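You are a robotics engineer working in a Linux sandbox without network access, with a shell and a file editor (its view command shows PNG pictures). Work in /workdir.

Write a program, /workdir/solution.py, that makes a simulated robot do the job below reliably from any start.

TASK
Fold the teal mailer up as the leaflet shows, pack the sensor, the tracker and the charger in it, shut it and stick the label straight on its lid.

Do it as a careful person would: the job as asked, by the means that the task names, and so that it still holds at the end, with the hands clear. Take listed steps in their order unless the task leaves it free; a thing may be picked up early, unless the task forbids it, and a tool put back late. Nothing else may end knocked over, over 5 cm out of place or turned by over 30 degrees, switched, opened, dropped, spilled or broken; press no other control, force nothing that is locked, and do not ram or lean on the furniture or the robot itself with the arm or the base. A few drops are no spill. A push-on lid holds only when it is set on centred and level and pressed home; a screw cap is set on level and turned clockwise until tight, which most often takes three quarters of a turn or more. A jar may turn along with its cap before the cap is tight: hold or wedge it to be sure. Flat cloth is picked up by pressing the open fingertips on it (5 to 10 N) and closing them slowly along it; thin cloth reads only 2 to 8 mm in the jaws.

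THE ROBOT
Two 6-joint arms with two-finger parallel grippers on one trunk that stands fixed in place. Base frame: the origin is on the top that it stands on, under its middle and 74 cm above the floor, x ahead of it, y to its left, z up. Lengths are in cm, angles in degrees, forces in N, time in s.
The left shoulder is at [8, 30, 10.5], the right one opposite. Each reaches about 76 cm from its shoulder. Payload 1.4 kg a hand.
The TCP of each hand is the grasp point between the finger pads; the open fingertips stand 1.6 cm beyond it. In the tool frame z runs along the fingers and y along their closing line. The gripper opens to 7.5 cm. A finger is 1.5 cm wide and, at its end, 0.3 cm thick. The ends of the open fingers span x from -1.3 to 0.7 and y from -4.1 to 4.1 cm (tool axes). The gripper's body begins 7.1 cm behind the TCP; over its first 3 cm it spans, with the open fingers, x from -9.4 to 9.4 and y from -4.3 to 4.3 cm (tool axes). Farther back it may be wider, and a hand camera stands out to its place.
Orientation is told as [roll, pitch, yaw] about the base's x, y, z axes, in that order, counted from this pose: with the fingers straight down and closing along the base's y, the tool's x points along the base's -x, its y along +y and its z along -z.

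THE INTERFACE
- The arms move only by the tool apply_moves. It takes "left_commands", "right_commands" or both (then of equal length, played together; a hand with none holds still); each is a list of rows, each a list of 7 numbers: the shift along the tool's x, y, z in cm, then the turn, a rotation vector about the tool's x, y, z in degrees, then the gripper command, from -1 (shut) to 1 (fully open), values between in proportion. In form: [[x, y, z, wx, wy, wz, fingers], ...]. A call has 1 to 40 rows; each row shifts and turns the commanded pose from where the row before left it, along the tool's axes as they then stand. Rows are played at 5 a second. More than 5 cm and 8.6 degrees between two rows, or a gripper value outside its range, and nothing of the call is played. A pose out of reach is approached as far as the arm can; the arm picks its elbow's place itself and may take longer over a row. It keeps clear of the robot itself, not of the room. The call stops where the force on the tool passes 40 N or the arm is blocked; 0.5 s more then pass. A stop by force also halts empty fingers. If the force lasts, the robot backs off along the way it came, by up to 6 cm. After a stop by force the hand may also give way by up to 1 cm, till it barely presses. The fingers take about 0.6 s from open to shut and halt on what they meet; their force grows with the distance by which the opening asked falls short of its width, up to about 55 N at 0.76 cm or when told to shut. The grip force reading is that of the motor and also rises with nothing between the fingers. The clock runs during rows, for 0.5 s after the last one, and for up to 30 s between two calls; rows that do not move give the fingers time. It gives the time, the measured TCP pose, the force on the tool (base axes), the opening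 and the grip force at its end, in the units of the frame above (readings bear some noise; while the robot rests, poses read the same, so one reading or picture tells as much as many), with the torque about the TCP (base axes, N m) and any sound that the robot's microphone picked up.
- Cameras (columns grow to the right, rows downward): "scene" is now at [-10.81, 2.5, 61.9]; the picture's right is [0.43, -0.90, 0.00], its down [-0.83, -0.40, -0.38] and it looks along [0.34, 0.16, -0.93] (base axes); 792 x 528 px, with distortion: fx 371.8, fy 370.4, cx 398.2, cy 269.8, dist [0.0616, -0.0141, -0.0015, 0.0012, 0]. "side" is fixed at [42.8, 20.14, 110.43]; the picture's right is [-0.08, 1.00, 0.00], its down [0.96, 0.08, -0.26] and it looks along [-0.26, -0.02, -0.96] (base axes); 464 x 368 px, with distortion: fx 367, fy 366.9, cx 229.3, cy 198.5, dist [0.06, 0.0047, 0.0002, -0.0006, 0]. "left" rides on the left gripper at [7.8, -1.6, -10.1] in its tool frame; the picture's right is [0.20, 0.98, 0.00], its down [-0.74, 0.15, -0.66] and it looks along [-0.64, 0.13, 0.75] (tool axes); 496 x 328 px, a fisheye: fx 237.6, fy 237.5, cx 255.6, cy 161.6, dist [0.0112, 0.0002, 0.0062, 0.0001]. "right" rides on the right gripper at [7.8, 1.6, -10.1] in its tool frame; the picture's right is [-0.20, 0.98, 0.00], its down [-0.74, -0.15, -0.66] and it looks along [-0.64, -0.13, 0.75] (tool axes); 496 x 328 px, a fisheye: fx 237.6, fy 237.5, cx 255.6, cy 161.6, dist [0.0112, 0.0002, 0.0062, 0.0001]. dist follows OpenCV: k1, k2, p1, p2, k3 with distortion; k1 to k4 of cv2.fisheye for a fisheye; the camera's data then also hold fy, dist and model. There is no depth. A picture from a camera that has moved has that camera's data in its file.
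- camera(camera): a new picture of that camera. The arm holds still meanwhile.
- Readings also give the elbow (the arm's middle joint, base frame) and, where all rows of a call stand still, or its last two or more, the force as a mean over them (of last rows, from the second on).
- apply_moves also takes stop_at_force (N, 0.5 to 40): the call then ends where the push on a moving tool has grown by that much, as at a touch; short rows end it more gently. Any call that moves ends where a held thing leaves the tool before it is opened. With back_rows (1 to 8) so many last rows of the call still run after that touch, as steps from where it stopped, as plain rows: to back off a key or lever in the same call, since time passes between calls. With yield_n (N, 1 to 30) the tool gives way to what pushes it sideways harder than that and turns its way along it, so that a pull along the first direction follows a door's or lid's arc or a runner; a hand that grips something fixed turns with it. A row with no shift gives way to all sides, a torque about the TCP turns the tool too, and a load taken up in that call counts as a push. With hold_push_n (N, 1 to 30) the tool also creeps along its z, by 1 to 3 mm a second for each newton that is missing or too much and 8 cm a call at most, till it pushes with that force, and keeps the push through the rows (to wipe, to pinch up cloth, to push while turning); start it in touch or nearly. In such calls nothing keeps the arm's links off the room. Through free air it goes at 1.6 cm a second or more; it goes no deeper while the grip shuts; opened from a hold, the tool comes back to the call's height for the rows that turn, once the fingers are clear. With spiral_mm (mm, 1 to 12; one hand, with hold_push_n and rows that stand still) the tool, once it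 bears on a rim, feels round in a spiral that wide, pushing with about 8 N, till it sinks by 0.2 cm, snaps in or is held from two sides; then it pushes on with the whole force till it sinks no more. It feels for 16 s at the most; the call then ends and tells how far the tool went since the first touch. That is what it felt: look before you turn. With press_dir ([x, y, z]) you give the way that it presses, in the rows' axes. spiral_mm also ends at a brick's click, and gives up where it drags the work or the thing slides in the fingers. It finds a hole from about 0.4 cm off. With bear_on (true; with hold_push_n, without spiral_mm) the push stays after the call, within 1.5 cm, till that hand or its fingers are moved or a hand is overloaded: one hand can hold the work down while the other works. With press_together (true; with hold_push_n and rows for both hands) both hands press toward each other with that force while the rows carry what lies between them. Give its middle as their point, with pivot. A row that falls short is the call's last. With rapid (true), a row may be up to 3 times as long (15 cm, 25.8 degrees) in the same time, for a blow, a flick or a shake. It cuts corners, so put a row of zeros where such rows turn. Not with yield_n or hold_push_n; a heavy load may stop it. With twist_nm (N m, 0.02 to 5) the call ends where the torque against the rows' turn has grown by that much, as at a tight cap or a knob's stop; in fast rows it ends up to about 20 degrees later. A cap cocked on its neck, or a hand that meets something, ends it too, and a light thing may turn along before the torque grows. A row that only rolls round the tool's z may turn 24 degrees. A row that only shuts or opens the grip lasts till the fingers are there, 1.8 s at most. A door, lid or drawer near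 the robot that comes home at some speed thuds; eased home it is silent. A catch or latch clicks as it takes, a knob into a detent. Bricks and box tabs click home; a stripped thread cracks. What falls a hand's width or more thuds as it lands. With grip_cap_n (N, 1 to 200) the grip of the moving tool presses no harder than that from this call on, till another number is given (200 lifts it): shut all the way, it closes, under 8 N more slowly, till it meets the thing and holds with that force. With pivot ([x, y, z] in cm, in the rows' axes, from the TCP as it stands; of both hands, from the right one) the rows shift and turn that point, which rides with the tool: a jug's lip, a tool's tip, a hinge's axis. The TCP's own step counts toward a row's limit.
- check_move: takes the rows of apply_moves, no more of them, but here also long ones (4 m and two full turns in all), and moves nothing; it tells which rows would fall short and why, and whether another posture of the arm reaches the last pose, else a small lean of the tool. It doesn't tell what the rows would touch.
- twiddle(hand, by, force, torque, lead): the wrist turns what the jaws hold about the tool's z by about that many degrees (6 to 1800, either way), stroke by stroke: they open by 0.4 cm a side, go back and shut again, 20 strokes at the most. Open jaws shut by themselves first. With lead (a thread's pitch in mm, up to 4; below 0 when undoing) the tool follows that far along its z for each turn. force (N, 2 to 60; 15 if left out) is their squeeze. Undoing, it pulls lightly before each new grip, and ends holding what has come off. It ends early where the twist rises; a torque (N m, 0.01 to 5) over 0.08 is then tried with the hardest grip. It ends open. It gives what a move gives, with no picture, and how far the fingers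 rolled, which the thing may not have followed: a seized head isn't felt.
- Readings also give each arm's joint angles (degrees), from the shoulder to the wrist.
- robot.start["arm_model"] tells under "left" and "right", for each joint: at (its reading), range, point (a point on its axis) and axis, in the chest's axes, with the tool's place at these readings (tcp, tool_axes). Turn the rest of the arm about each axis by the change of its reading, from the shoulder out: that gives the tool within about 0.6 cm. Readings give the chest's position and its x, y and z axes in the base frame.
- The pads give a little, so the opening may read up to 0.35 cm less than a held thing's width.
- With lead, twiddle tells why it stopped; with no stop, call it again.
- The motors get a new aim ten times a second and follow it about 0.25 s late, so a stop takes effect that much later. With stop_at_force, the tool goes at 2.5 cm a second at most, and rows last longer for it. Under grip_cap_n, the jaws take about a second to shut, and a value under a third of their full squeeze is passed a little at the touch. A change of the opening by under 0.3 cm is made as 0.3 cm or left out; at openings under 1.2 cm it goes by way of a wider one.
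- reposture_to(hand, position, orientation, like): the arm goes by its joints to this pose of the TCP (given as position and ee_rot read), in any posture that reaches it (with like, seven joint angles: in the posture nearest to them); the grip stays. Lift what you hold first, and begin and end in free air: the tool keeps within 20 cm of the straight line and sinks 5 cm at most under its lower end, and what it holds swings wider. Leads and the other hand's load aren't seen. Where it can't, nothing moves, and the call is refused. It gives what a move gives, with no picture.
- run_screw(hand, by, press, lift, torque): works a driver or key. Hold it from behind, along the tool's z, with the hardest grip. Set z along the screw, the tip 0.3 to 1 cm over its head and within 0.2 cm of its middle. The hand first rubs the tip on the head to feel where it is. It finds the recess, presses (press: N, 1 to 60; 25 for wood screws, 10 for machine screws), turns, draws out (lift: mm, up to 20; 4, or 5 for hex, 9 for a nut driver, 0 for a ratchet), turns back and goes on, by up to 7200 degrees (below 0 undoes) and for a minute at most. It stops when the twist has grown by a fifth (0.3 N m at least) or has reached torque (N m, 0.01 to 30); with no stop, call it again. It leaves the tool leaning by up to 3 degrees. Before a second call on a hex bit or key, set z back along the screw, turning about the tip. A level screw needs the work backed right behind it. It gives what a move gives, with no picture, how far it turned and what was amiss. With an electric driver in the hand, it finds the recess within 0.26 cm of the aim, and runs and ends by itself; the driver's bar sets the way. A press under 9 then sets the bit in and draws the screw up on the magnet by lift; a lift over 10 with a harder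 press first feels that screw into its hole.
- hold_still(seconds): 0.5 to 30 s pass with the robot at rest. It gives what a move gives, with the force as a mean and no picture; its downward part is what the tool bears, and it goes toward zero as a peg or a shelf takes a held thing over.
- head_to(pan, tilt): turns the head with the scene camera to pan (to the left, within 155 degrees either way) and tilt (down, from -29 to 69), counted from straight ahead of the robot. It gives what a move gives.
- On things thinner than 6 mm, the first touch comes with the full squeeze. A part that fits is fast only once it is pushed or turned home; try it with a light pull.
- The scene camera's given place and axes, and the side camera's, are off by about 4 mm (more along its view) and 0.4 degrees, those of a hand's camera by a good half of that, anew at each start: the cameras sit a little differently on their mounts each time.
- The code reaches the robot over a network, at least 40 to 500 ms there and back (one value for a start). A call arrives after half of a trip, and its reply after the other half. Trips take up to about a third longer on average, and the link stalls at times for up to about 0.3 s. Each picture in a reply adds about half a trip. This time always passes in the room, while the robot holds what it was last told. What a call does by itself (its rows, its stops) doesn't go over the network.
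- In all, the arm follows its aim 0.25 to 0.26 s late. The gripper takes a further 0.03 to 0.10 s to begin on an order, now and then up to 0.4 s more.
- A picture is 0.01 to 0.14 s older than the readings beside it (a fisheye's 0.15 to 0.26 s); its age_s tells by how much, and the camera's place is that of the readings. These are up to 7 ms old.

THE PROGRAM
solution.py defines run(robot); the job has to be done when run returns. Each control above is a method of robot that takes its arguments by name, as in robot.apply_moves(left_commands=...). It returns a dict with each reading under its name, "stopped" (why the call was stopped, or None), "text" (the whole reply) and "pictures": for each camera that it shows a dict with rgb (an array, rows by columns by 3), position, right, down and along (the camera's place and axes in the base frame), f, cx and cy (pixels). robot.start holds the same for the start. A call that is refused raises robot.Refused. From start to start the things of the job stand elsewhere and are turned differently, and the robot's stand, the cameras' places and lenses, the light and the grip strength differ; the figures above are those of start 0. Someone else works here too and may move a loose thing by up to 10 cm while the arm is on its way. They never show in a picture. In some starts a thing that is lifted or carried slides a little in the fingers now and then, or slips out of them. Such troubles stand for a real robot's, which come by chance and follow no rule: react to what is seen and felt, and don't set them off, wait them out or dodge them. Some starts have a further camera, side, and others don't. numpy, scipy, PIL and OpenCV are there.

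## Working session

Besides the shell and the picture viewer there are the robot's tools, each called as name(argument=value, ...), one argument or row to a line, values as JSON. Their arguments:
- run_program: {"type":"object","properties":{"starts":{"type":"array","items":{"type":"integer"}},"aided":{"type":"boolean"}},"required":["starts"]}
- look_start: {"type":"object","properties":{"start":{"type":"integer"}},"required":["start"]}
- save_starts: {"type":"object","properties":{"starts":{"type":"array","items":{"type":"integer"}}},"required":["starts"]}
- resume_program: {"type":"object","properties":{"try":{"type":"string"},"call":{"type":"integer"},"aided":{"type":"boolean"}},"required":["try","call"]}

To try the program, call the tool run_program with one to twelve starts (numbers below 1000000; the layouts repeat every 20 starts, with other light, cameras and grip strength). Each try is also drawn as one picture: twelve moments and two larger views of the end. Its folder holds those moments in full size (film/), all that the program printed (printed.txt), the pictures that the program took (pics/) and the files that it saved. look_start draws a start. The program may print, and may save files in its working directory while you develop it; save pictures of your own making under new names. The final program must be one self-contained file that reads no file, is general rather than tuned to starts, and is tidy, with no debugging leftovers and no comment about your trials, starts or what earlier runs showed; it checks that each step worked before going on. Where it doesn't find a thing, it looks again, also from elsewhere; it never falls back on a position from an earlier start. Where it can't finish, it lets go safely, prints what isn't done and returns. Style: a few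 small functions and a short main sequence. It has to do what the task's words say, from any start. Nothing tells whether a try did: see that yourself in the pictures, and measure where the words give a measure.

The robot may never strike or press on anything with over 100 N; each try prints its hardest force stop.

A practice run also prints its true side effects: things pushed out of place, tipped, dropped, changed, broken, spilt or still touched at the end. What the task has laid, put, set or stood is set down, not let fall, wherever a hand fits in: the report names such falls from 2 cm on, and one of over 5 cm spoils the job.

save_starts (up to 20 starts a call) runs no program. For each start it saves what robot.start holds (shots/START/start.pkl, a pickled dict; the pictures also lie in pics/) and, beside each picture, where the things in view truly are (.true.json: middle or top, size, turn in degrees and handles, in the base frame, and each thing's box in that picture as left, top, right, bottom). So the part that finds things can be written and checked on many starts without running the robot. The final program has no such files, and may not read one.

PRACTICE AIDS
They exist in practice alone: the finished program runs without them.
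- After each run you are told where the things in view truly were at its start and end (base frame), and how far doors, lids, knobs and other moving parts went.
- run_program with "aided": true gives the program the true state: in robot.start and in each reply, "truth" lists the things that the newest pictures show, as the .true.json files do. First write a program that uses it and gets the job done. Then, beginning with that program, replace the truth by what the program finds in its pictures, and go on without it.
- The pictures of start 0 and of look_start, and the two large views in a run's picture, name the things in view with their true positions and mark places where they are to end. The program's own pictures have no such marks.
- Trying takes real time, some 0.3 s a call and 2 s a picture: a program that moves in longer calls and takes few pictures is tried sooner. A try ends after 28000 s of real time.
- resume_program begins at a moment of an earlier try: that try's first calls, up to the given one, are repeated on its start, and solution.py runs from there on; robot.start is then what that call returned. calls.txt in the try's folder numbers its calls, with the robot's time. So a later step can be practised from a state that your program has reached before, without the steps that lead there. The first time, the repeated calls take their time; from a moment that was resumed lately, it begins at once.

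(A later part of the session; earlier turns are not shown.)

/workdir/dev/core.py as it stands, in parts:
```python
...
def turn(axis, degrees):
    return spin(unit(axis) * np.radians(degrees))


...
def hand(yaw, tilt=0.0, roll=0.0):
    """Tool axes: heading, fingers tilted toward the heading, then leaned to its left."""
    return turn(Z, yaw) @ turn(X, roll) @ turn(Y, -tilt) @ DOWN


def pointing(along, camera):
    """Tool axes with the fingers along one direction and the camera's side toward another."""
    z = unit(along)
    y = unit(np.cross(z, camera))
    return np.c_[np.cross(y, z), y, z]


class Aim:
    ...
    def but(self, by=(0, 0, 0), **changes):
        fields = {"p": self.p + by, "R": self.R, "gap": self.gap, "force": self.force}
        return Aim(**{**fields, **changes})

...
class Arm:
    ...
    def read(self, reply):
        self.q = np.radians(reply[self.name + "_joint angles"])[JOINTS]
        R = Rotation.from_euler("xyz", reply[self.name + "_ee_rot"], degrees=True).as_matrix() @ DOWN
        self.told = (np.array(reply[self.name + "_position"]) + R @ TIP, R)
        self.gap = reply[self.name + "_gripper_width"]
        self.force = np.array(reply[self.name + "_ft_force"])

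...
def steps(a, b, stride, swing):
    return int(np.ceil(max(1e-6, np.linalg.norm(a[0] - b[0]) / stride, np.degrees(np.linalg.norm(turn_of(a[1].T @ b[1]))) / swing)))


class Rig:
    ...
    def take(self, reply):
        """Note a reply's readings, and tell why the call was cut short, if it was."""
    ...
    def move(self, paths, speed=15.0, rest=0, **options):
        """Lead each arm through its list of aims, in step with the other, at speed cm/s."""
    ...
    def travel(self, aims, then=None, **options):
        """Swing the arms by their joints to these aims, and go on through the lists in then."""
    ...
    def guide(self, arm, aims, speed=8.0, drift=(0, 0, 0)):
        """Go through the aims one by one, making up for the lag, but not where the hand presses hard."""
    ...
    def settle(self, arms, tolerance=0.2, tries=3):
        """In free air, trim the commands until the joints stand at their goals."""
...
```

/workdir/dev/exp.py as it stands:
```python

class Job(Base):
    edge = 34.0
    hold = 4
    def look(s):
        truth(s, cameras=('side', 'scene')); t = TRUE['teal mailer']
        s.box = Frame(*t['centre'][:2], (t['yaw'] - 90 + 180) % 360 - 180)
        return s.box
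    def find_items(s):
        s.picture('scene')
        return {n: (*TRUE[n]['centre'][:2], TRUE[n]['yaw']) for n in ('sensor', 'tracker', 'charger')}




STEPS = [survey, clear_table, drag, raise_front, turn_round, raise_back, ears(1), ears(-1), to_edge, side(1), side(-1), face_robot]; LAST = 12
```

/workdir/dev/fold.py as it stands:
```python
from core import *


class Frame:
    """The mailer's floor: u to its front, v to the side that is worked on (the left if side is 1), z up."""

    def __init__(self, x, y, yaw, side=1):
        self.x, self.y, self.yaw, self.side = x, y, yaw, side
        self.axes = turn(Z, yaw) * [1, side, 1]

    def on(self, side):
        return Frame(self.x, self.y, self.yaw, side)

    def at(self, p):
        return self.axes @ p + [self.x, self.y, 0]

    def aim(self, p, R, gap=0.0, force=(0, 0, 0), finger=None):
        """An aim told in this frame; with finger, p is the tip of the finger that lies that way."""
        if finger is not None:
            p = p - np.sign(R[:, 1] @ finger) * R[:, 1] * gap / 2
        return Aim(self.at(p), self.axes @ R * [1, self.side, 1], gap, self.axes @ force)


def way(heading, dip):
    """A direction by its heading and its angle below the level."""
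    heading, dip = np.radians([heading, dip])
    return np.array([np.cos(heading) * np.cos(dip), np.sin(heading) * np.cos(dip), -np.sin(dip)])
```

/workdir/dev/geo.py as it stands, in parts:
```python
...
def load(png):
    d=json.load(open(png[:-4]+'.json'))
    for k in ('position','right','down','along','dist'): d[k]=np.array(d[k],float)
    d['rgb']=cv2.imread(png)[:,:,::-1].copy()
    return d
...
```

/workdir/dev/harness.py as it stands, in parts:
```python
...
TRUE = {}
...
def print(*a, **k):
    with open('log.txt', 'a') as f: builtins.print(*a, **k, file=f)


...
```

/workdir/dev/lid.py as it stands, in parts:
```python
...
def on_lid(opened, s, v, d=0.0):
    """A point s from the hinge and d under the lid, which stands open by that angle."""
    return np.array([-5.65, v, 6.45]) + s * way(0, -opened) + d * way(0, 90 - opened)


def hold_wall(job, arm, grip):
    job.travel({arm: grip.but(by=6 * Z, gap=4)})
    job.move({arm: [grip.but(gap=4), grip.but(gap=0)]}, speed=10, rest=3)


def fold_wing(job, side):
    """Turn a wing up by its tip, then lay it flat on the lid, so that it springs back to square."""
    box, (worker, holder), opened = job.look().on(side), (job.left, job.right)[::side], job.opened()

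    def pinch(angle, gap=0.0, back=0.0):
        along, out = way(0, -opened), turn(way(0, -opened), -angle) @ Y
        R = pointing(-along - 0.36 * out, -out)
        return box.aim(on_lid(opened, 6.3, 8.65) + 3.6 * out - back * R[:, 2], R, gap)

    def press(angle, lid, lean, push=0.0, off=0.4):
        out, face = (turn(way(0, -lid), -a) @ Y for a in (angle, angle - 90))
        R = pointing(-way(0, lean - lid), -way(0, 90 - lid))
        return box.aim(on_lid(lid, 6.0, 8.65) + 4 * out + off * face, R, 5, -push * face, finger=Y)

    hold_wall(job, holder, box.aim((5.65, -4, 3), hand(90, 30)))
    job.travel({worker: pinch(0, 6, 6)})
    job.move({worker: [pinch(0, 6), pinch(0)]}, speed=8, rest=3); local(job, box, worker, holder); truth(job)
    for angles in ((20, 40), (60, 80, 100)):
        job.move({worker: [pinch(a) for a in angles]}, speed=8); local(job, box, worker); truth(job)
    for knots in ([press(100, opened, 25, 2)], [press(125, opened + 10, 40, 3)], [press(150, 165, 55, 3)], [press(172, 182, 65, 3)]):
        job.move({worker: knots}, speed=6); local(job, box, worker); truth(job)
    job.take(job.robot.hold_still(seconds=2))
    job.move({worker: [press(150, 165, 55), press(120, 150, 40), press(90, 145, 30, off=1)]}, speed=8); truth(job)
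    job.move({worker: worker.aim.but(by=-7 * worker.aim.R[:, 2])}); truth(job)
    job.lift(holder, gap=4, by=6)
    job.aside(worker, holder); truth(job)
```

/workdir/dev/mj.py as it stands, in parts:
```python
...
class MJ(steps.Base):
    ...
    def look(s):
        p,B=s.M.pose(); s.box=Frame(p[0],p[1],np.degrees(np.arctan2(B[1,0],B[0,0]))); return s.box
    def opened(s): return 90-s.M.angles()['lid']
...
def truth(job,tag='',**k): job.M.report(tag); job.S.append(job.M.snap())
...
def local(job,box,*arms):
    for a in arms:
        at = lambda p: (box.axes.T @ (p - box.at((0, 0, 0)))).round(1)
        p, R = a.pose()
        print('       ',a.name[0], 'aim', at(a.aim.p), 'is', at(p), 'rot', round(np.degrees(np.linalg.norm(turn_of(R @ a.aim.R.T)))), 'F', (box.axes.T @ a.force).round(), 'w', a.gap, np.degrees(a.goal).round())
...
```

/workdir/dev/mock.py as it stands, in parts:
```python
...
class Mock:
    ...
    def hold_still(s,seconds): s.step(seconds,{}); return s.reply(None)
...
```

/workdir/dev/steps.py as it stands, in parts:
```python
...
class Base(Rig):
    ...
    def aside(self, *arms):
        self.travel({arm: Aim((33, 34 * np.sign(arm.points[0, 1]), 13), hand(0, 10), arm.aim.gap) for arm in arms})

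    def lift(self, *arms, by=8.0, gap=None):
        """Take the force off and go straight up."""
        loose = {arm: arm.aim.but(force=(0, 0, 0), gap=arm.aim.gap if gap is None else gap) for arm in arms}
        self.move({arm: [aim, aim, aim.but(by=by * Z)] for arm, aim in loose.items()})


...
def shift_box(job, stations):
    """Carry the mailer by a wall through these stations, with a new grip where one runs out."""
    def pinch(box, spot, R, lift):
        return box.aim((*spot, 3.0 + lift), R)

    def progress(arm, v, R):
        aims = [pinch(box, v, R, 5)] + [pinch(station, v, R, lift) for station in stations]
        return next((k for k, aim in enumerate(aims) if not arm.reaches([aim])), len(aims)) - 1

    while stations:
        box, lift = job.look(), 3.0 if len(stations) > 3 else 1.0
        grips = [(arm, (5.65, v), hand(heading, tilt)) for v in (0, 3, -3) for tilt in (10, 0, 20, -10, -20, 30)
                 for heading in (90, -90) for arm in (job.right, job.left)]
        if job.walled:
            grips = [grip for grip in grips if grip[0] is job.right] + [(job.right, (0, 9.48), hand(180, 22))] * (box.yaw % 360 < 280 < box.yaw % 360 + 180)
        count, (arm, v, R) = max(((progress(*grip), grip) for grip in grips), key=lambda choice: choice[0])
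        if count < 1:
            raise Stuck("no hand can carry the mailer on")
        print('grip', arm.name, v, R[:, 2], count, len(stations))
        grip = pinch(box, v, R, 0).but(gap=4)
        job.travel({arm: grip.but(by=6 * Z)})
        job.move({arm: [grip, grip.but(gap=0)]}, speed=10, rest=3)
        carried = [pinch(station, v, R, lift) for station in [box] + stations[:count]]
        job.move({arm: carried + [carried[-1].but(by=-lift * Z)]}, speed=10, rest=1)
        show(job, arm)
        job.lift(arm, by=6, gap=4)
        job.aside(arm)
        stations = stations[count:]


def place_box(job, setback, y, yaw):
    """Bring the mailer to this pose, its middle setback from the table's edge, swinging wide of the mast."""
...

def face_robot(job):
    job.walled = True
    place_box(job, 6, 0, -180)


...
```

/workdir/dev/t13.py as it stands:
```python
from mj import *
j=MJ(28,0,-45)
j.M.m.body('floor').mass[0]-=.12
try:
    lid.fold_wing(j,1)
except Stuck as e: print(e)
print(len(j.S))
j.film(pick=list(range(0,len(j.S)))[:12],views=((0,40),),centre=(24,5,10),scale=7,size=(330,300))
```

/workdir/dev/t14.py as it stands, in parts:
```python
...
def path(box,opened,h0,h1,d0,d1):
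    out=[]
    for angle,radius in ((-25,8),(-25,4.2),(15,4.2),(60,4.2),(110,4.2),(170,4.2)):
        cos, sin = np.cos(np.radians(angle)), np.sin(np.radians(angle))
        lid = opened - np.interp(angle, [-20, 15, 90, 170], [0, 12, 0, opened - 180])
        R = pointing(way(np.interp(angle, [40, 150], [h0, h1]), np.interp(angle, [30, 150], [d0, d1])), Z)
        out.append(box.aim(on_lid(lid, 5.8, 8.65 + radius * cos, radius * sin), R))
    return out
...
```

View /workdir/view/m.png

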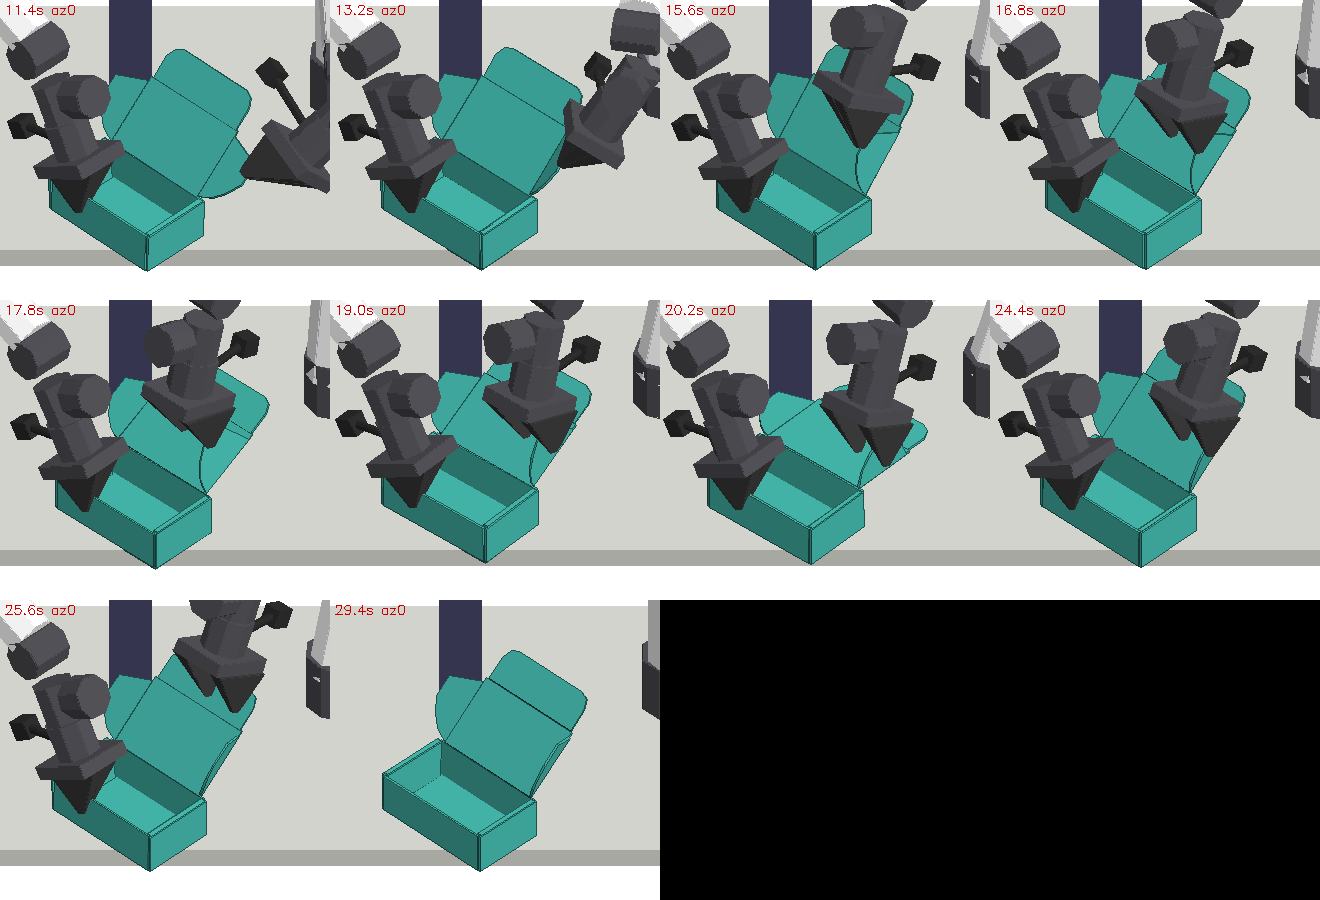

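```bash
cd /workdir/dev; python3 - <<'E'
s=open('lid.py').read()
a=s.index("    def press("); b=s.index("    hold_wall(job, holder")
s=s[:a]+'''    def press(v, d, lid, lean, inward=0.0, down=0.0):
        R = pointing(-way(0, lean - lid), -way(0, 90 - lid))
        return box.aim(on_lid(lid, 6.0, v, d), R, 5, -inward * Y - down * way(0, 90 - lid), finger=Y)

'''+s[b:]
a=s.index("    for knots in ([press"); b=s.index("    job.move({worker: worker.aim.but(by=-7")
s=s[:a]+'''    drift = np.zeros(3)
    for knot in [(7.8, 3.6, opened, 25, 2), (5.8, 3.4, opened + 3, 40, 3, 1), (4.6, 2.6, opened + 12, 55, 2, 2), (4.3, 1.2, opened + 25, 62, 1, 3), (4.3, 0.6, 182, 65, 0, 3)]:
        drift = job.guide(worker, [press(*knot)], 6, drift); local(job, box, worker); truth(job)
    job.take(job.robot.hold_still(seconds=2))
    job.move({worker: [press(4.5, 2.6, 160, 55), press(7, 4, 150, 40), press(10, 4, 145, 30)]}, speed=8); truth(job)
'''+s[b:]
open('lid.py','w').write(s)
E
time python3 t13.py
```

```text
        l aim [-10.2  12.3  10.8] is [-9.9 13.  10.4] rot 2 F [-3.  4.  3.] w -0.07 [ -3. -13. 134.  41.  43.  41.]
        r aim [ 5.6 -4.   3. ] is [ 6.  -4.4  2.9] rot 2 F [-4. -0. -0.] w 0.24 [ 45.  -4. 130.  24.  90.   0.]
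 11.4  box 28.1 -0.6 0.2 rpy -0 0 -45 | lid -47 | R.finger/front:76 L.finger/wing+:65
        l aim [-8.6 11.4 12.5] is [-8.  12.3 13. ] rot 3 F [-6. -2. -3.] w 0.21 [ 12. -10. 118.  51.  60.  17.]
 13.2  box 27.8 -0.2 0.2 rpy 0 0 -44 | lid -50 wing+ 41 | L.finger/wing+:80 R.finger/front:71
        l aim [-7.8  8.  13.4] is [-6.4  7.7 14.6] rot 5 F [6. 2. 8.] w 0.22 [ 44. -13. 113.  53.  93. -11.]
 15.6  box 27.8 0.5 0.2 rpy 0 -0 -44 | lid -43 wing+ 101 | L.finger/wing+:62 R.finger/front:89
        l aim [-7.5  5.3 13.2] is [-7.3  5.2 13.4] rot 1 F [-7.  4. -4.] w 5.0 [ 46.  -7. 107.  59.  90.   1.]
 16.8  box 27.5 0.6 0.2 rpy 0 0 -44 | lid -50 wing+ 49 | L.finger/wing+:39 R.finger/front:87
        l aim [-8.2  3.4 12.7] is [-8.6  2.5 12.6] rot 2 F [-10.   3.  -6.] w 5.0 [49.  3. 97. 71. 91.  4.]
 17.8  box 28.4 0.5 0.2 rpy 0 -0 -46 | lid -47 wing+ 53 | R.finger/front:92
        l aim [-9.2  2.7 11.8] is [-9.9  1.9 11.6] rot 3 F [-10.   3.  -6.] w 5.0 [50.  7. 95. 75. 90.  5.]
 18.8  box 28.4 0.5 0.2 rpy -0 -0 -46 | lid -47 wing+ 53 | R.finger/front:71
        l aim [-10.4   2.6   9.6] is [-11.3   2.    9.4] rot 3 F [10.  1.  7.] w 4.99 [ 51.  -2. 108.  64.  91.   6.]
 20.0  box 28.4 0.5 0.2 rpy -0 -0 -46 | lid -65 wing+ 53 | R.finger/front:14 L.finger/lid:1
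        l aim [-10.9   2.5   7.1] is [-12.    2.1   6.6] rot 3 F [7. 1. 8.] w 4.99 [ 53. -19. 131.  41.  94.   8.]
 21.2  box 28.5 0.5 0.2 rpy -0 -0 -46 | lid -90 wing+ 53 | L.finger/lid:3 R.finger/front:28
 25.4  box 28.6 0.4 0.3 rpy 0 1 -46 | lid -51 wing+ 53 | L.finger/lid:3 R.finger/front:75
 26.6  box 28.4 0.7 0.2 rpy 0 0 -46 | lid -51 wing+ 53 | R.finger/front:96
 30.4  box 28.4 0.7 0.2 rpy -0 0 -46 | lid -51 wing+ 53 | R.finger/front:10
11
real	0m3.279s
user	0m3.388s
sys	0m0.092s
```

View /workdir/view/m.png

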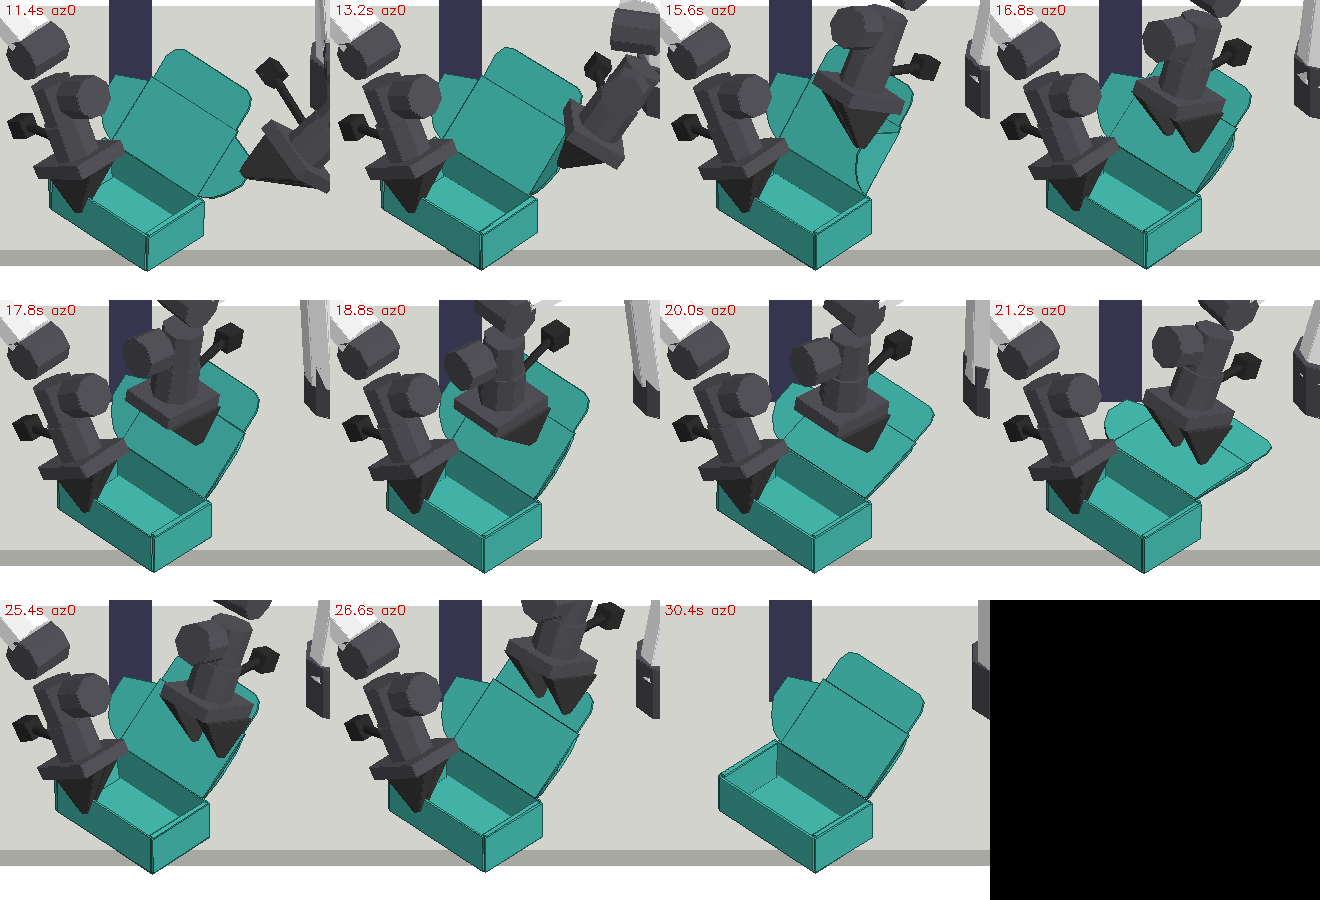

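```bash
cd /workdir/dev; cat > lid.py <<'E'
from fold import *


def on_lid(opened, s, v, d=0.0):
    """A point s from the hinge and d under the lid, which stands open by that angle."""
    return np.array([-5.65, v, 6.45]) + s * way(0, -opened) + d * way(0, 90 - opened)


def pinch(job, arm, grip, gap=4.0, back=5.0):
    """Come along the fingers to this grip on a sheet of card and close on it."""
    job.travel({arm: grip.but(by=-back * grip.R[:, 2], gap=gap)}, then={arm: [grip.but(gap=gap)]}, rest=1)
    job.settle([arm], 0.3, 2)
    job.move({arm: grip}, rest=3)


def fold_wing(job, side):
    """Turn a wing nearly flat on the lid and hold it there, so that it springs back to square."""
    box, (worker, holder), opened = job.look().on(side), (job.left, job.right)[::side], job.opened()

    def wing(angle):
        along, out = way(0, -opened), turn(way(0, -opened), -angle) @ Y
        return box.aim(on_lid(opened, 6.0, 8.65) + 3.3 * out, pointing(-along - 0.8 * out, -out))

    pinch(job, holder, box.aim((5.65, -4, 3), hand(90, 30)))
    pinch(job, worker, wing(0), 6); local(job, box, worker, holder); truth(job)
    for angles in ((20, 40, 60), (80, 100, 120), (140, 157)):
        job.move({worker: [wing(a) for a in angles]}, speed=8); local(job, box, worker); truth(job)
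    job.take(job.robot.hold_still(seconds=11)); truth(job)
    job.move({worker: [wing(a) for a in (140, 120, 95)]}, speed=8); truth(job)
    job.move({worker: [wing(95).but(gap=2.5)] * 2 + [wing(95).but(by=-7 * wing(95).R[:, 2], gap=2.5)]}); truth(job)
    job.lift(holder, gap=4, by=6)
    job.aside(worker, holder); truth(job)
E
time python3 t13.py
```

```text
        l aim [-10.   12.   10.6] is [-9.7 12.3 10.4] rot 2 F [4. 3. 4.] w -0.07 [ -4.  10. 119.  61.  33.  18.]
        r aim [ 5.6 -4.   3. ] is [ 6.  -4.3  3. ] rot 2 F [ 4. -5. 10.] w 0.24 [ 45.  -4. 130.  24.  90.   0.]
 11.6  box 28.1 -0.5 0.2 rpy 0 0 -45 | lid -49 | R.finger/front:113 L.finger/wing+:63
        l aim [-8.1 10.3 12.6] is [-7.7 11.  13.4] rot 3 F [ 2. -1.  2.] w 0.19 [23.  8. 94. 74. 69.  1.]
 14.2  box 27.6 0.4 0.2 rpy -0 0 -45 | lid -49 wing+ 61 | L.finger/wing+:86 R.finger/front:105
        l aim [-8.1  7.  12.6] is [-7.4  6.3 13.6] rot 4 F [ 5. -2.  8.] w 0.22 [ 57.   3. 100.  69. 110. -12.]
 16.6  box 28.0 0.6 0.2 rpy -0 -0 -45 | lid -46 wing+ 121 | L.finger/wing+:67 R.finger/front:73
        l aim [-9.1  5.6 11.5] is [-8.7  5.4 11.9] rot 3 F [ 6. -7.  3.] w 0.17 [ 75.  -1. 118.  58. 134. -23.]
 18.4  box 28.8 0.5 0.2 rpy 0 0 -48 | lid -51 wing+ 155 | L.finger/wing+:68 R.finger/front:77 L.rail/tuck:15
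 29.4  box 28.5 0.6 0.2 rpy -0 0 -46 | lid -49 wing+ 90 | L.finger/wing+:66 R.finger/front:96 L.rail/tuck:9
 32.0  box 28.5 0.5 0.2 rpy 0 0 -46 | lid -47 wing+ 90 | L.rail/tuck:0 R.finger/front:14
     ? IK left 0.6 [43.  4. 79. 86. 93. -6.]
 33.6  box 28.5 0.5 0.2 rpy 0 0 -46 | lid -47 wing+ 90 | R.finger/front:29 L.finger/wing+:1
 37.4  box 28.5 0.5 0.2 rpy 0 0 -46 | lid -47 wing+ 90 | R.finger/front:10
8
real	0m4.741s
user	0m4.843s
sys	0m0.084s
```

View /workdir/view/m.png

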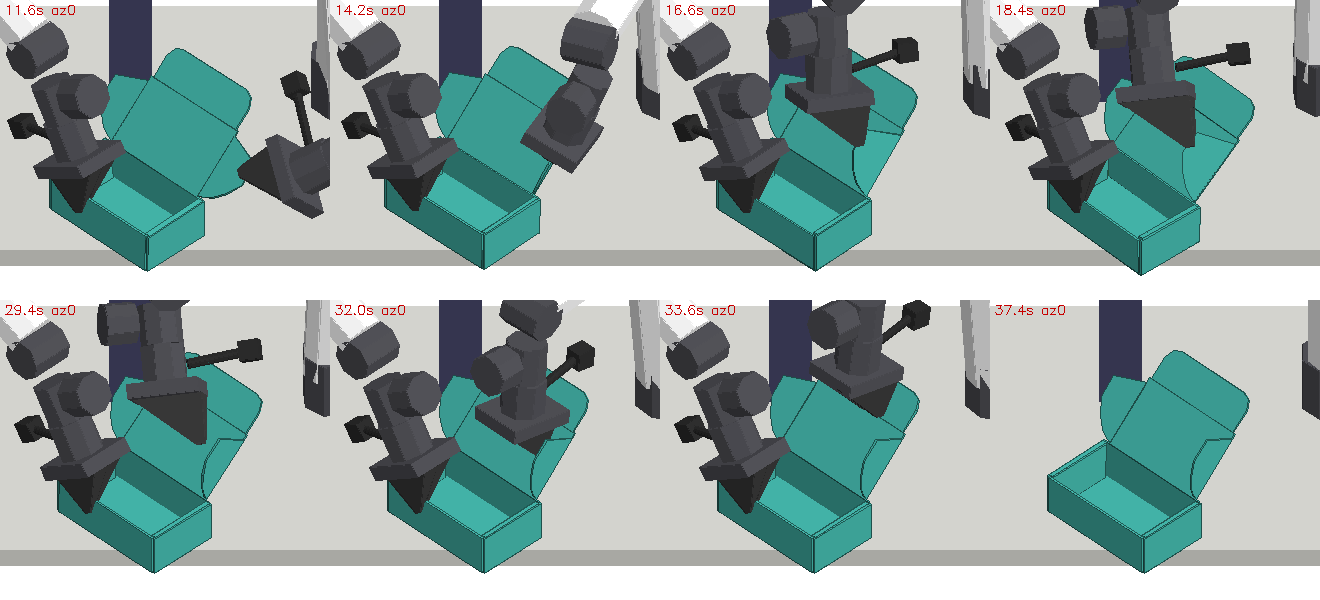

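```bash
cd /workdir/dev; python3 - <<'E'
s=open('steps.py').read()
s=s.replace('''        if job.walled:
            grips = [grip for grip in grips if grip[0] is job.right] + [(job.right, (0, 9.48), hand(180, 22))] * (box.yaw % 360 < 280 < box.yaw % 360 + 180)
''','''        if job.walled:
            grips = [grip for grip in grips if grip[0] is (job.left if stations[-1].yaw > 0 else job.right)]
''')
s=s.replace('''def face_robot(job):
    job.walled = True
    place_box(job, 6, 0, -180)
''','''def wing(side):
    def step(job):
        job.walled = True
        place_box(job, 6, 0, -45 * side)
        fold_wing(job, side)
    return step


def across(job):
    place_box(job, 9, 0, -90)
''')
open('steps.py','w').write(s)
s=open('exp.py').read()
s=s.replace("face_robot]; LAST = 12","wing(-1), wing(1), across]; LAST = 14")
s=s.replace("    def find_items","    def opened(s): return 90 - TRUE['teal mailer lid']['now']\n    def find_items")
open('exp.py','w').write(s)
E
cat > build.sh <<'E'
#!/bin/bash
cd /workdir/dev; cat core.py see.py fold.py $(ls find.py 2>/dev/null) steps.py lid.py $(ls pack.py 2>/dev/null) harness.py exp.py | grep -v '^from \(core\|see\|fold\|steps\|lid\|find\|pack\) ' > ../solution.py; python3 -c "import sys; sys.path.insert(0,'..'); import solution"
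E
./build.sh; cat pr.sh; python3 -c "
import pickle
l=pickle.load(open('/workdir/runs/032_start11/log.pkl','rb'))
for t in l[-1][2]: print(t)"; tail -30 ../runs/032_start11/log.txt
```

```text
#!/bin/bash
for f in /workdir/runs/$1_start*/log.txt; do echo "## $f"; tail -n ${2:-60} $f | cut -c1-220; done
{'name': 'teal mailer', 'centre': [27.5, -0.4, 0.2], 'size': [19.6, 11.3, 0.3], 'yaw': -90.0, 'tilt': 0, 'foot_top_z': [0.0, 0.3]}
{'name': 'sensor', 'centre': [28.4, -31.4, 0.9], 'size': [7.0, 4.5, 1.8], 'yaw': 85.0, 'tilt': 0, 'foot_top_z': [0.0, 1.8]}
{'name': 'teal mailer inside', 'top': [27.9, -0.4, 0.3], 'size': [15.2, 8.6], 'yaw': -90.0}
{'name': 'tracker', 'centre': [12.6, -24.3, 0.9], 'size': [6.2, 4.0, 1.7], 'yaw': 115.0, 'tilt': 0, 'foot_top_z': [0.0, 1.7]}
{'name': 'charger', 'centre': [1.3, -14.4, 0.9], 'size': [6.6, 4.4, 1.8], 'yaw': 87.0, 'tilt': 0, 'foot_top_z': [0.0, 1.8]}
{'name': 'label', 'centre': [13.2, 53.2, 7.5], 'size': [6.0, 8.5, 0.0], 'yaw': 119.0, 'tilt': 0, 'foot_top_z': [7.4, 7.6]}
{'name': 'teal mailer right lid wing', 'centre': [37.1, -11.5, 10.4], 'handles': [[37.9, -13.8, 11.2]], 'moves': 'turns', 'axis': [-0.7, 0.0, -0.72], 'pivot': [36.9, -9.2, 10.3], 'now': 0.1, 'shut_open': [90.0, 0.0]}
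{'name': 'teal mailer left lid wing', 'centre': [37.1, 10.6, 10.4], 'handles': [[37.9, 12.8, 11.3]], 'moves': 'turns', 'axis': [0.7, 0.0, 0.72], 'pivot': [37.0, 8.2, 10.3], 'now': 0.8, 'shut_open': [90.0, 0.0]}
{'name': 'teal mailer right wall top', 'centre': [27.5, -10.0, 6.5], 'moves': 'turns', 'axis': [-1.0, 0.0, 0.0], 'pivot': [27.5, -10.3, 6.5], 'now': 81.3, 'shut_open': [90.0, 0.0]}
{'name': 'teal mailer left wall top', 'centre': [27.5, 9.1, 6.5], 'moves': 'turns', 'axis': [1.0, 0.0, 0.0], 'pivot': [27.5, 9.4, 6.5], 'now': 80.4, 'shut_open': [90.0, 0.0]}
{'name': 'teal mailer right back ear', 'centre': [30.7, -10.0, 3.2], 'handles': [[28.7, -10.0, 2.8]], 'moves': 'turns', 'axis': [-0.01, 0.0, -1.0], 'pivot': [33.2, -9.9, 3.4], 'now': 89.5, 'shut_open': [90.0, 0.0]}
{'name': 'teal mailer right outer wall', 'centre': [27.5, -10.3, 3.3], 'moves': 'turns', 'axis': [-1.0, 0.0, 0.0], 'pivot': [27.5, -10.3, 0.2], 'now': 89.6, 'shut_open': [90.0, 0.0]}
{'name': 'teal mailer left back ear', 'centre': [30.7, 9.1, 3.2], 'handles': [[28.8, 9.1, 2.8]], 'moves': 'turns', 'axis': [0.01, 0.0, 1.0], 'pivot': [33.2, 9.0, 3.4], 'now': 89.5, 'shut_open': [90.0, 0.0]}
{'name': 'teal mailer left outer wall', 'centre': [27.5, 9.4, 3.3], 'moves': 'turns', 'axis': [1.0, 0.0, 0.0], 'pivot': [27.5, 9.4, 0.2], 'now': 89.6, 'shut_open': [90.0, 0.0]}
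{'name': 'teal mailer right inner wall', 'centre': [27.5, -9.6, 3.5], 'handles': [[27.5, -9.5, 1.1]], 'moves': 'turns', 'axis': [-1.0, 0.0, 0.0], 'pivot': [27.5, -9.6, 6.6], 'now': 98.0, 'shut_open': [90.0, 0.0]}
{'name': 'teal mailer left inner wall', 'centre': [27.5, 8.7, 3.5], 'handles': [[27.5, 8.7, 1.1]], 'moves': 'turns', 'axis': [1.0, 0.0, 0.0], 'pivot': [27.5, 8.8, 6.6], 'now': 98.9, 'shut_open': [90.0, 0.0]}
     ? IK left 0.6 [33. 27. 76. 81. 86. 31.]
  T 195  box [32.2, -0.6, 0.2] -3 tilt 0 -be 93 -fe 85 +be 88 back 88 front 92 +fe 81
     ! 213 332.4 stopped: stopped in row 5 (left hand): the held thing left the tool; the comman
214 333.3 l aim [-0.3  9.5  5.2] is [-0.7  8.8  3.9] rot 2 F [-1. -0. -6.] w 1.69
  T 215  box [32.3, -0.5, 1.2] -3 tilt 6 +be 89 +inner 95 +outer 89 +top 76 -be 93 +fe 89 -fe 85 -outer 6 back 88 front 86
     ! 216 335.8 heard: click, click
216 335.8 l aim [-0.3  9.5  3.7] is [-0.8  9.7  1.4] rot 4 F [ 2. -2. 14.] w 0.97
  T 217  box [32.3, -0.2, 0.2] -3 tilt 0 +be 90 +outer 90 +inner 100 +top 80 -be 93 +fe 90 -fe 85 back 88 front 86
0.88 11.0
  T 224  box [32.3, -0.2, 0.2] -3 tilt 0 +top 80 +outer 90 -fe 85 +be 90 +inner 99
== 10 <lambda> call 225 t 347.0 cpu 0
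  T 227  box [32.3, -0.2, 0.2] -3 tilt 0 +top 80 +outer 90 -fe 85 +be 90 +inner 99
     ! 245 372.8 stopped: stopped in row 5 (right hand): the held thing left the tool; the comma
246 373.6 r aim [-1.1  9.5  4.3] is [-1.2  9.7  3.4] rot 1 F [-2.  0. -4.] w 1.78
  T 247  box [32.4, -0.2, 0.2] -3 tilt 0 -top 74 -inner 99 -outer 89 -be 90 +inner 99 +be 90 -fe 90 +outer 90 back 88 +top 80
     ! 248 376.3 stopped: stopped in row 7 (right hand): the held thing left the tool; the comma heard: click, click
249 377.3 r aim [-1.1  9.5  2.8] is [-1.4  9.7  3. ] rot 1 F [ 5. -0. 28.] w 0.86
  T 250  box [32.4, -0.2, 0.2] -3 tilt 0 -top 80 -inner 100 -outer 90 -be 90 +inner 98 -fe 90 +be 90 +outer 90 back 89 +top 81
0.88 55.3
  T 257  box [32.4, -0.2, 0.2] -3 tilt 0 +top 81 -top 80 +outer 90 -outer 90 +be 90 -fe 90 +inner 98 +fe 90
== 11 <lambda> call 258 t 388.1 cpu 0
  T 260  box [32.4, -0.2, 0.2] -3 tilt 0 +top 81 -top 80 +outer 90 -outer 90 +be 90 -fe 90 +inner 98 +fe 90
  T 262  box [32.4, -0.2, 0.2] -3 tilt 0 +top 81 -top 80 +outer 90 -outer 90 +be 90 -fe 90 +inner 98 +fe 90
grip right (5.65, 0) [ 0.    0.17 -0.98] 8 10
265 402.0  r aim [24.3 -3.3  3. ] err [-0.5 -0.3 -0.5] [-0.  2. -0.] F [ 1. -1.  1.] w 0.22
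  T 269  box [28.4, -0.6, 0.2] -145 tilt 0 +fe 90 +top 81 +outer 90 -be 90 +inner 98 lid -44 -top 80 +be 90
grip right (5.65, 0) [ 0.   -0.17 -0.98] 2 2
272 418.1  r aim [22.4 -0.   3. ] err [-0.3 -0.1 -0.4] [-0.  1.  0.] F [2. 0. 2.] w 0.22
  T 276  box [27.5, -0.4, 0.2] -180 tilt 0 +top 81 -top 80 +be 90 +outer 90 -be 90 -outer 90 +inner 98 -inner 99
== 12 face_robot call 277 t 426.8 cpu 0
```

```bash
cd /workdir/dev; sed -i "s/TRUE\['teal mailer lid'\]\['now'\]/TRUE.get('teal mailer lid', {'now': -44})['now']/" exp.py; sed -i "s/    def opened(s)/    only = ('lid', 'tuck')\n    def opened(s)/" exp.py; ./build.sh
```

```text
(no output)
```

resume_program(
  try="032_start11",
  call=258,
  aided=true,
)

```text
start 11: the program ran to its end; ended at 537 s after 98 calls; force stops 0; side effects: kit mailer front is still touched; kit mailer right dust is still touched; picture: runs/033_start11/film.png
truly, at the start (base frame, cm): teal mailer middle [25.8, 9.1, 0.2], turned 92.0 degrees; sensor middle [24.7, -21.1, 0.9], turned 88.0 degrees; teal mailer inside top [25.4, 9.1, 0.3], turned 92.0 degrees; tracker middle [13.4, -19.8, 0.9], turned 118.0 degrees; charger middle [1.3, -14.4, 0.9], turned 87.0 degrees; label middle [13.2, 53.2, 7.5], turned 119.0 degrees; teal mailer right front ear middle [34.1, 21.3, 0.2], turned to -0.0 degrees (shut 90.0, open 0.0); teal mailer right inner wall middle [25.3, 29.0, 0.2], turned to 0.0 degrees (shut 90.0, open 0.0); teal mailer right wall top middle [25.4, 25.6, 0.2], turned to 0.0 degrees (shut 90.0, open 0.0); teal mailer right outer wall middle [25.5, 22.1, 0.2], turned to -0.0 degrees (shut 90.0, open 0.0); teal mailer front wall middle [34.6, 9.3, 0.2], turned to -0.0 degrees (shut 90.0, open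 0.0); teal mailer left inner wall middle [26.4, -10.8, 0.2], turned to 0.0 degrees (shut 90.0, open 0.0); teal mailer right back ear middle [16.8, 20.8, 0.2], turned to 0.0 degrees (shut 90.0, open 0.0); teal mailer left wall top middle [26.3, -7.4, 0.2], turned to 0.0 degrees (shut 90.0, open 0.0); teal mailer left front ear middle [34.8, -2.6, 0.2], turned to -0.0 degrees (shut 90.0, open 0.0); teal mailer left outer wall middle [26.2, -3.9, 0.2], turned to -0.0 degrees (shut 90.0, open 0.0)
truly, at the end (base frame, cm): teal mailer middle [28.1, 0.3, 0.5], turned 45.0 degrees; sensor middle [28.4, -31.4, 0.9], turned 85.0 degrees; teal mailer inside top [27.8, 0.6, 0.7], turned 45.0 degrees; tracker middle [12.6, -24.3, 0.9], turned 115.0 degrees; charger middle [1.3, -14.4, 0.9], turned 87.0 degrees; label middle [13.2, 53.2, 7.5], turned 119.0 degrees; teal mailer right lid wing middle [27.5, 11.5, 12.1], turned to 116.6 degrees (shut 90.0, open 0.0); teal mailer front wall middle [32.0, -3.7, 3.9], turned to 89.2 degrees (shut 90.0, open 0.0); teal mailer lid middle [21.1, 7.2, 10.5], turned to -43.2 degrees (shut 90.0, open 0.0); teal mailer left inner wall middle [21.5, -6.1, 3.7], turned to 98.6 degrees (shut 90.0, open 0.0); teal mailer left wall top middle [21.1, -6.3, 6.7], turned to 80.7 degrees (shut 90.0, open 0.0); teal mailer left outer wall middle [21.0, -6.6, 3.5], turned to 89.6 degrees (shut 90.0, open 0.0); teal mailer tuck flap middle [16.8, 11.3, 16.2], turned to -1.3 degrees (shut 90.0, open 0.0); teal mailer right wall top middle [34.6, 7.1, 7.1], turned to 81.5 degrees (shut 90.0, open 0.0); teal mailer right back ear middle [32.5, 9.3, 3.6], turned to 89.5 degrees (shut 90.0, open 0.0); teal mailer back wall middle [24.0, 4.4, 3.5], turned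 to 89.8 degrees (shut 90.0, open 0.0)
truly, parts that move: teal mailer right front ear turns from 90 (shut) to 0 (open) degrees: -0 at the start, -0 to 90.1 on the way, 89.5 at the end; teal mailer right inner wall turns from 90 (shut) to 0 (open) degrees: 0 at the start, 0 to 100.2 on the way, 97.8 at the end; teal mailer right wall top turns from 90 (shut) to 0 (open) degrees: 0 at the start, 0 to 98.9 on the way, 81.5 at the end; teal mailer right outer wall turns from 90 (shut) to 0 (open) degrees: -0 at the start, -0 to 90.4 on the way, 89.6 at the end; teal mailer front wall turns from 90 (shut) to 0 (open) degrees: -0 at the start, -0 to 92.3 on the way, 89.2 at the end; teal mailer left inner wall turns from 90 (shut) to 0 (open) degrees: 0 at the start, 0 to 100.2 on the way, 98.6 at the end; teal mailer right back ear turns from 90 (shut) to 0 (open) degrees: 0 at the start, 0 to 90.9 on the way, 89.5 at the end; teal mailer left wall top turns from 90 (shut) to 0 (open) degrees: 0 at the start, 0 to 99.3 on the way, 80.7 at the end
```

```bash
cd /workdir; dev/pr.sh 033
```

```text
## /workdir/runs/033_start11/log.txt
287 430.0 r aim [-9.8 12.  10.8] is [-9.8 12.  10.7] rot 0 F [-3.  1.  0.] w 0.2
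287 430.0 l aim [ 5.6 -4.   3. ] is [ 5.8 -3.9  3. ] rot 1 F [0. 4. 0.] w 0.22
  T 288  box [27.7, -0.4, 0.2] 44 tilt 0
289 432.6 r aim [-7.7 10.3 12.8] is [-7.5 10.3 12.7] rot 1 F [-2.  2. -1.] w 0.2
  T 290  box [27.8, 0.0, 0.2] 44 tilt 0 -wing 59 lid -44
291 435.2 r aim [-7.7  7.  12.8] is [-7.6  6.9 12.7] rot 1 F [ 5. -0.  4.] w 0.2
  T 292  box [27.7, 0.0, 0.2] 44 tilt 0 -wing 121 lid -44
293 437.2 r aim [-8.9  5.6 11.7] is [-8.8  5.5 11.6] rot 2 F [ 4. -2.  4.] w 0.2
  T 294  box [27.6, -0.1, 0.2] 43 tilt 0 -wing 156 lid -45 tuck -4
  T 296  box [27.6, 0.0, 0.2] 43 tilt 0 -wing 156 lid -45 tuck -4
  T 298  box [27.6, 0.0, 0.2] 44 tilt 0 -wing 96 lid -44
     ? IK right 1.4 [44.  4. 78. 87. 93. -5.]
  T 300  box [27.6, 0.0, 0.2] 44 tilt 0 -wing 94 lid -44
     ? IK right 0.5 [-8. -1. 99. 72. 89. -8.]
  T 303  box [27.6, 0.0, 0.2] 44 tilt 0 -wing 94 lid -44
== 12 step call 304 t 459.1 cpu 1
  T 306  box [27.6, 0.0, 0.2] 44 tilt 0 -wing 94 lid -44
  T 308  box [27.6, 0.0, 0.2] 44 tilt 0 -wing 94 lid -44
grip right (5.65, 0) [ 0.    0.17 -0.98] 5 5
311 472.6  r aim [32. -4.  3.] err [-0.4  0.  -0.1] [-0.  1.  0.] F [1. 3. 5.] w 0.22
  T 315  box [26.8, -0.4, 0.2] -45 tilt 0 lid -44
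  T 317  box [26.8, -0.4, 0.2] -45 tilt 0 lid -44
grip right (5.65, 0) [ 0.    0.17 -0.98] 1 1
320 485.0  r aim [32. -4.  3.] err [-0.2 -0.1 -0.2] [0. 1. 0.] F [-0. -1.  2.] w 0.22
  T 324  box [27.7, 0.2, 0.2] -45 tilt 0 lid -44
  T 326  box [27.7, 0.2, 0.2] -45 tilt 0 lid -44
332 503.1 l aim [-9.8 12.  10.8] is [-9.8 12.2 10.8] rot 1 F [ 0. -2.  0.] w 0.22
332 503.1 r aim [ 5.6 -4.   3. ] is [ 5.9 -3.7  3.3] rot 1 F [-1.  0. -2.] w 0.22
  T 333  box [27.9, 0.3, 0.4] -45 tilt 1
334 505.9 l aim [-7.8 10.3 12.8] is [-7.5 10.4 12.7] rot 1 F [-2. -0. -3.] w 0.2
  T 335  box [28.0, 0.1, 0.4] -45 tilt 1 +wing 60 lid -43
336 508.4 l aim [-7.8  7.  12.8] is [-7.3  7.  12.8] rot 2 F [5. 0. 2.] w 0.2
  T 337  box [27.8, 0.1, 0.3] -44 tilt 1 +wing 120 lid -43
     ! 338 509.4 left hand out of reach, ap: row 1 (row 1: the arm would meet the other arm; short by 0.4 cm and 7.
339 511.2 l aim [-8.9  5.6 11.7] is [-8.8  5.4 11.6] rot 3 F [ 3. -1.  3.] w 0.22
  T 340  box [27.7, 0.1, 0.3] -44 tilt 1 +wing 157 lid -44 tuck -5
  T 342  box [27.8, 0.2, 0.4] -44 tilt 2 +wing 157 lid -44 tuck -5
     ! 343 524.9 left hand out of reach, ap: row 6 (row 6: the arm would meet the other arm; short by 0.3 cm and 5.
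     ! 344 525.7 left hand out of reach, ap: row 1 (row 1: the arm would meet the other arm; short by 0.2 cm and 8.
     ! 345 526.5 left hand out of reach, ap: row 1 (row 1: the arm would meet the other arm; short by 0.2 cm and 7.
     ! 346 527.5 left hand out of reach, ap: row 1 (row 1: the arm would meet the other arm; short by 0.2 cm and 7.
     ! 347 528.3 left hand out of reach, ap: row 1 (row 1: the arm would meet the other arm; short by 0.3 cm and 7.
  T 348  box [28.1, 0.3, 0.5] -45 tilt 2 +wing 126 lid -43
     ? IK left 2.5 [40.  3. 80. 81. 93. -9.]
     ! 349 529.7 left hand out of reach, ap: row 1 (row 1: the arm would meet the other arm; short by 0.2 cm and 8.
     ? IK left 2.5 [40.  3. 80. 81. 93. -9.]
     ! 350 531.0 left hand out of reach, ap: row 1 (row 1: the arm would meet the other arm; short by 0.3 cm and 7.
     ? IK left 2.5 [40.  3. 80. 81. 93. -9.]
     ! 351 532.4 left hand out of reach, ap: row 1 (row 1: the arm would meet the other arm; short by 0.3 cm and 7.
     ? IK left 2.5 [40.  3. 80. 81. 93. -9.]
     ! 352 533.3 left hand out of reach, ap: row 1 (row 1: the arm would meet the other arm; short by 0.3 cm and 7.
     ? IK left 2.5 [40.  3. 80. 81. 93. -9.]
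     ! 353 534.6 left hand out of reach, ap: row 1 (row 1: the arm would meet the other arm; short by 0.3 cm and 8.
     ? IK left 2.5 [40.  3. 80. 81. 93. -9.]
     ! 354 535.4 left hand out of reach, ap: row 1 (row 1: the arm would meet the other arm; short by 0.4 cm and 8.
     ? IK left 2.5 [40.  3. 80. 81. 93. -9.]
     ! 355 536.2 left hand out of reach, ap: row 1 (row 1: the arm would meet the other arm; short by 0.8 cm and 8.
     ? IK left 2.5 [40.  3. 80. 81. 93. -9.]
     ! 356 537.0 left hand out of reach, ap: row 1 (row 1: the arm would meet the other arm; short by 1.3 cm and 8.
STUCK the arm was held up (left hand out of reach, approached as far as the arm can: row 1 (row 1: the arm would meet the other arm; short by 1.3 cm and 8.0 degrees))
```

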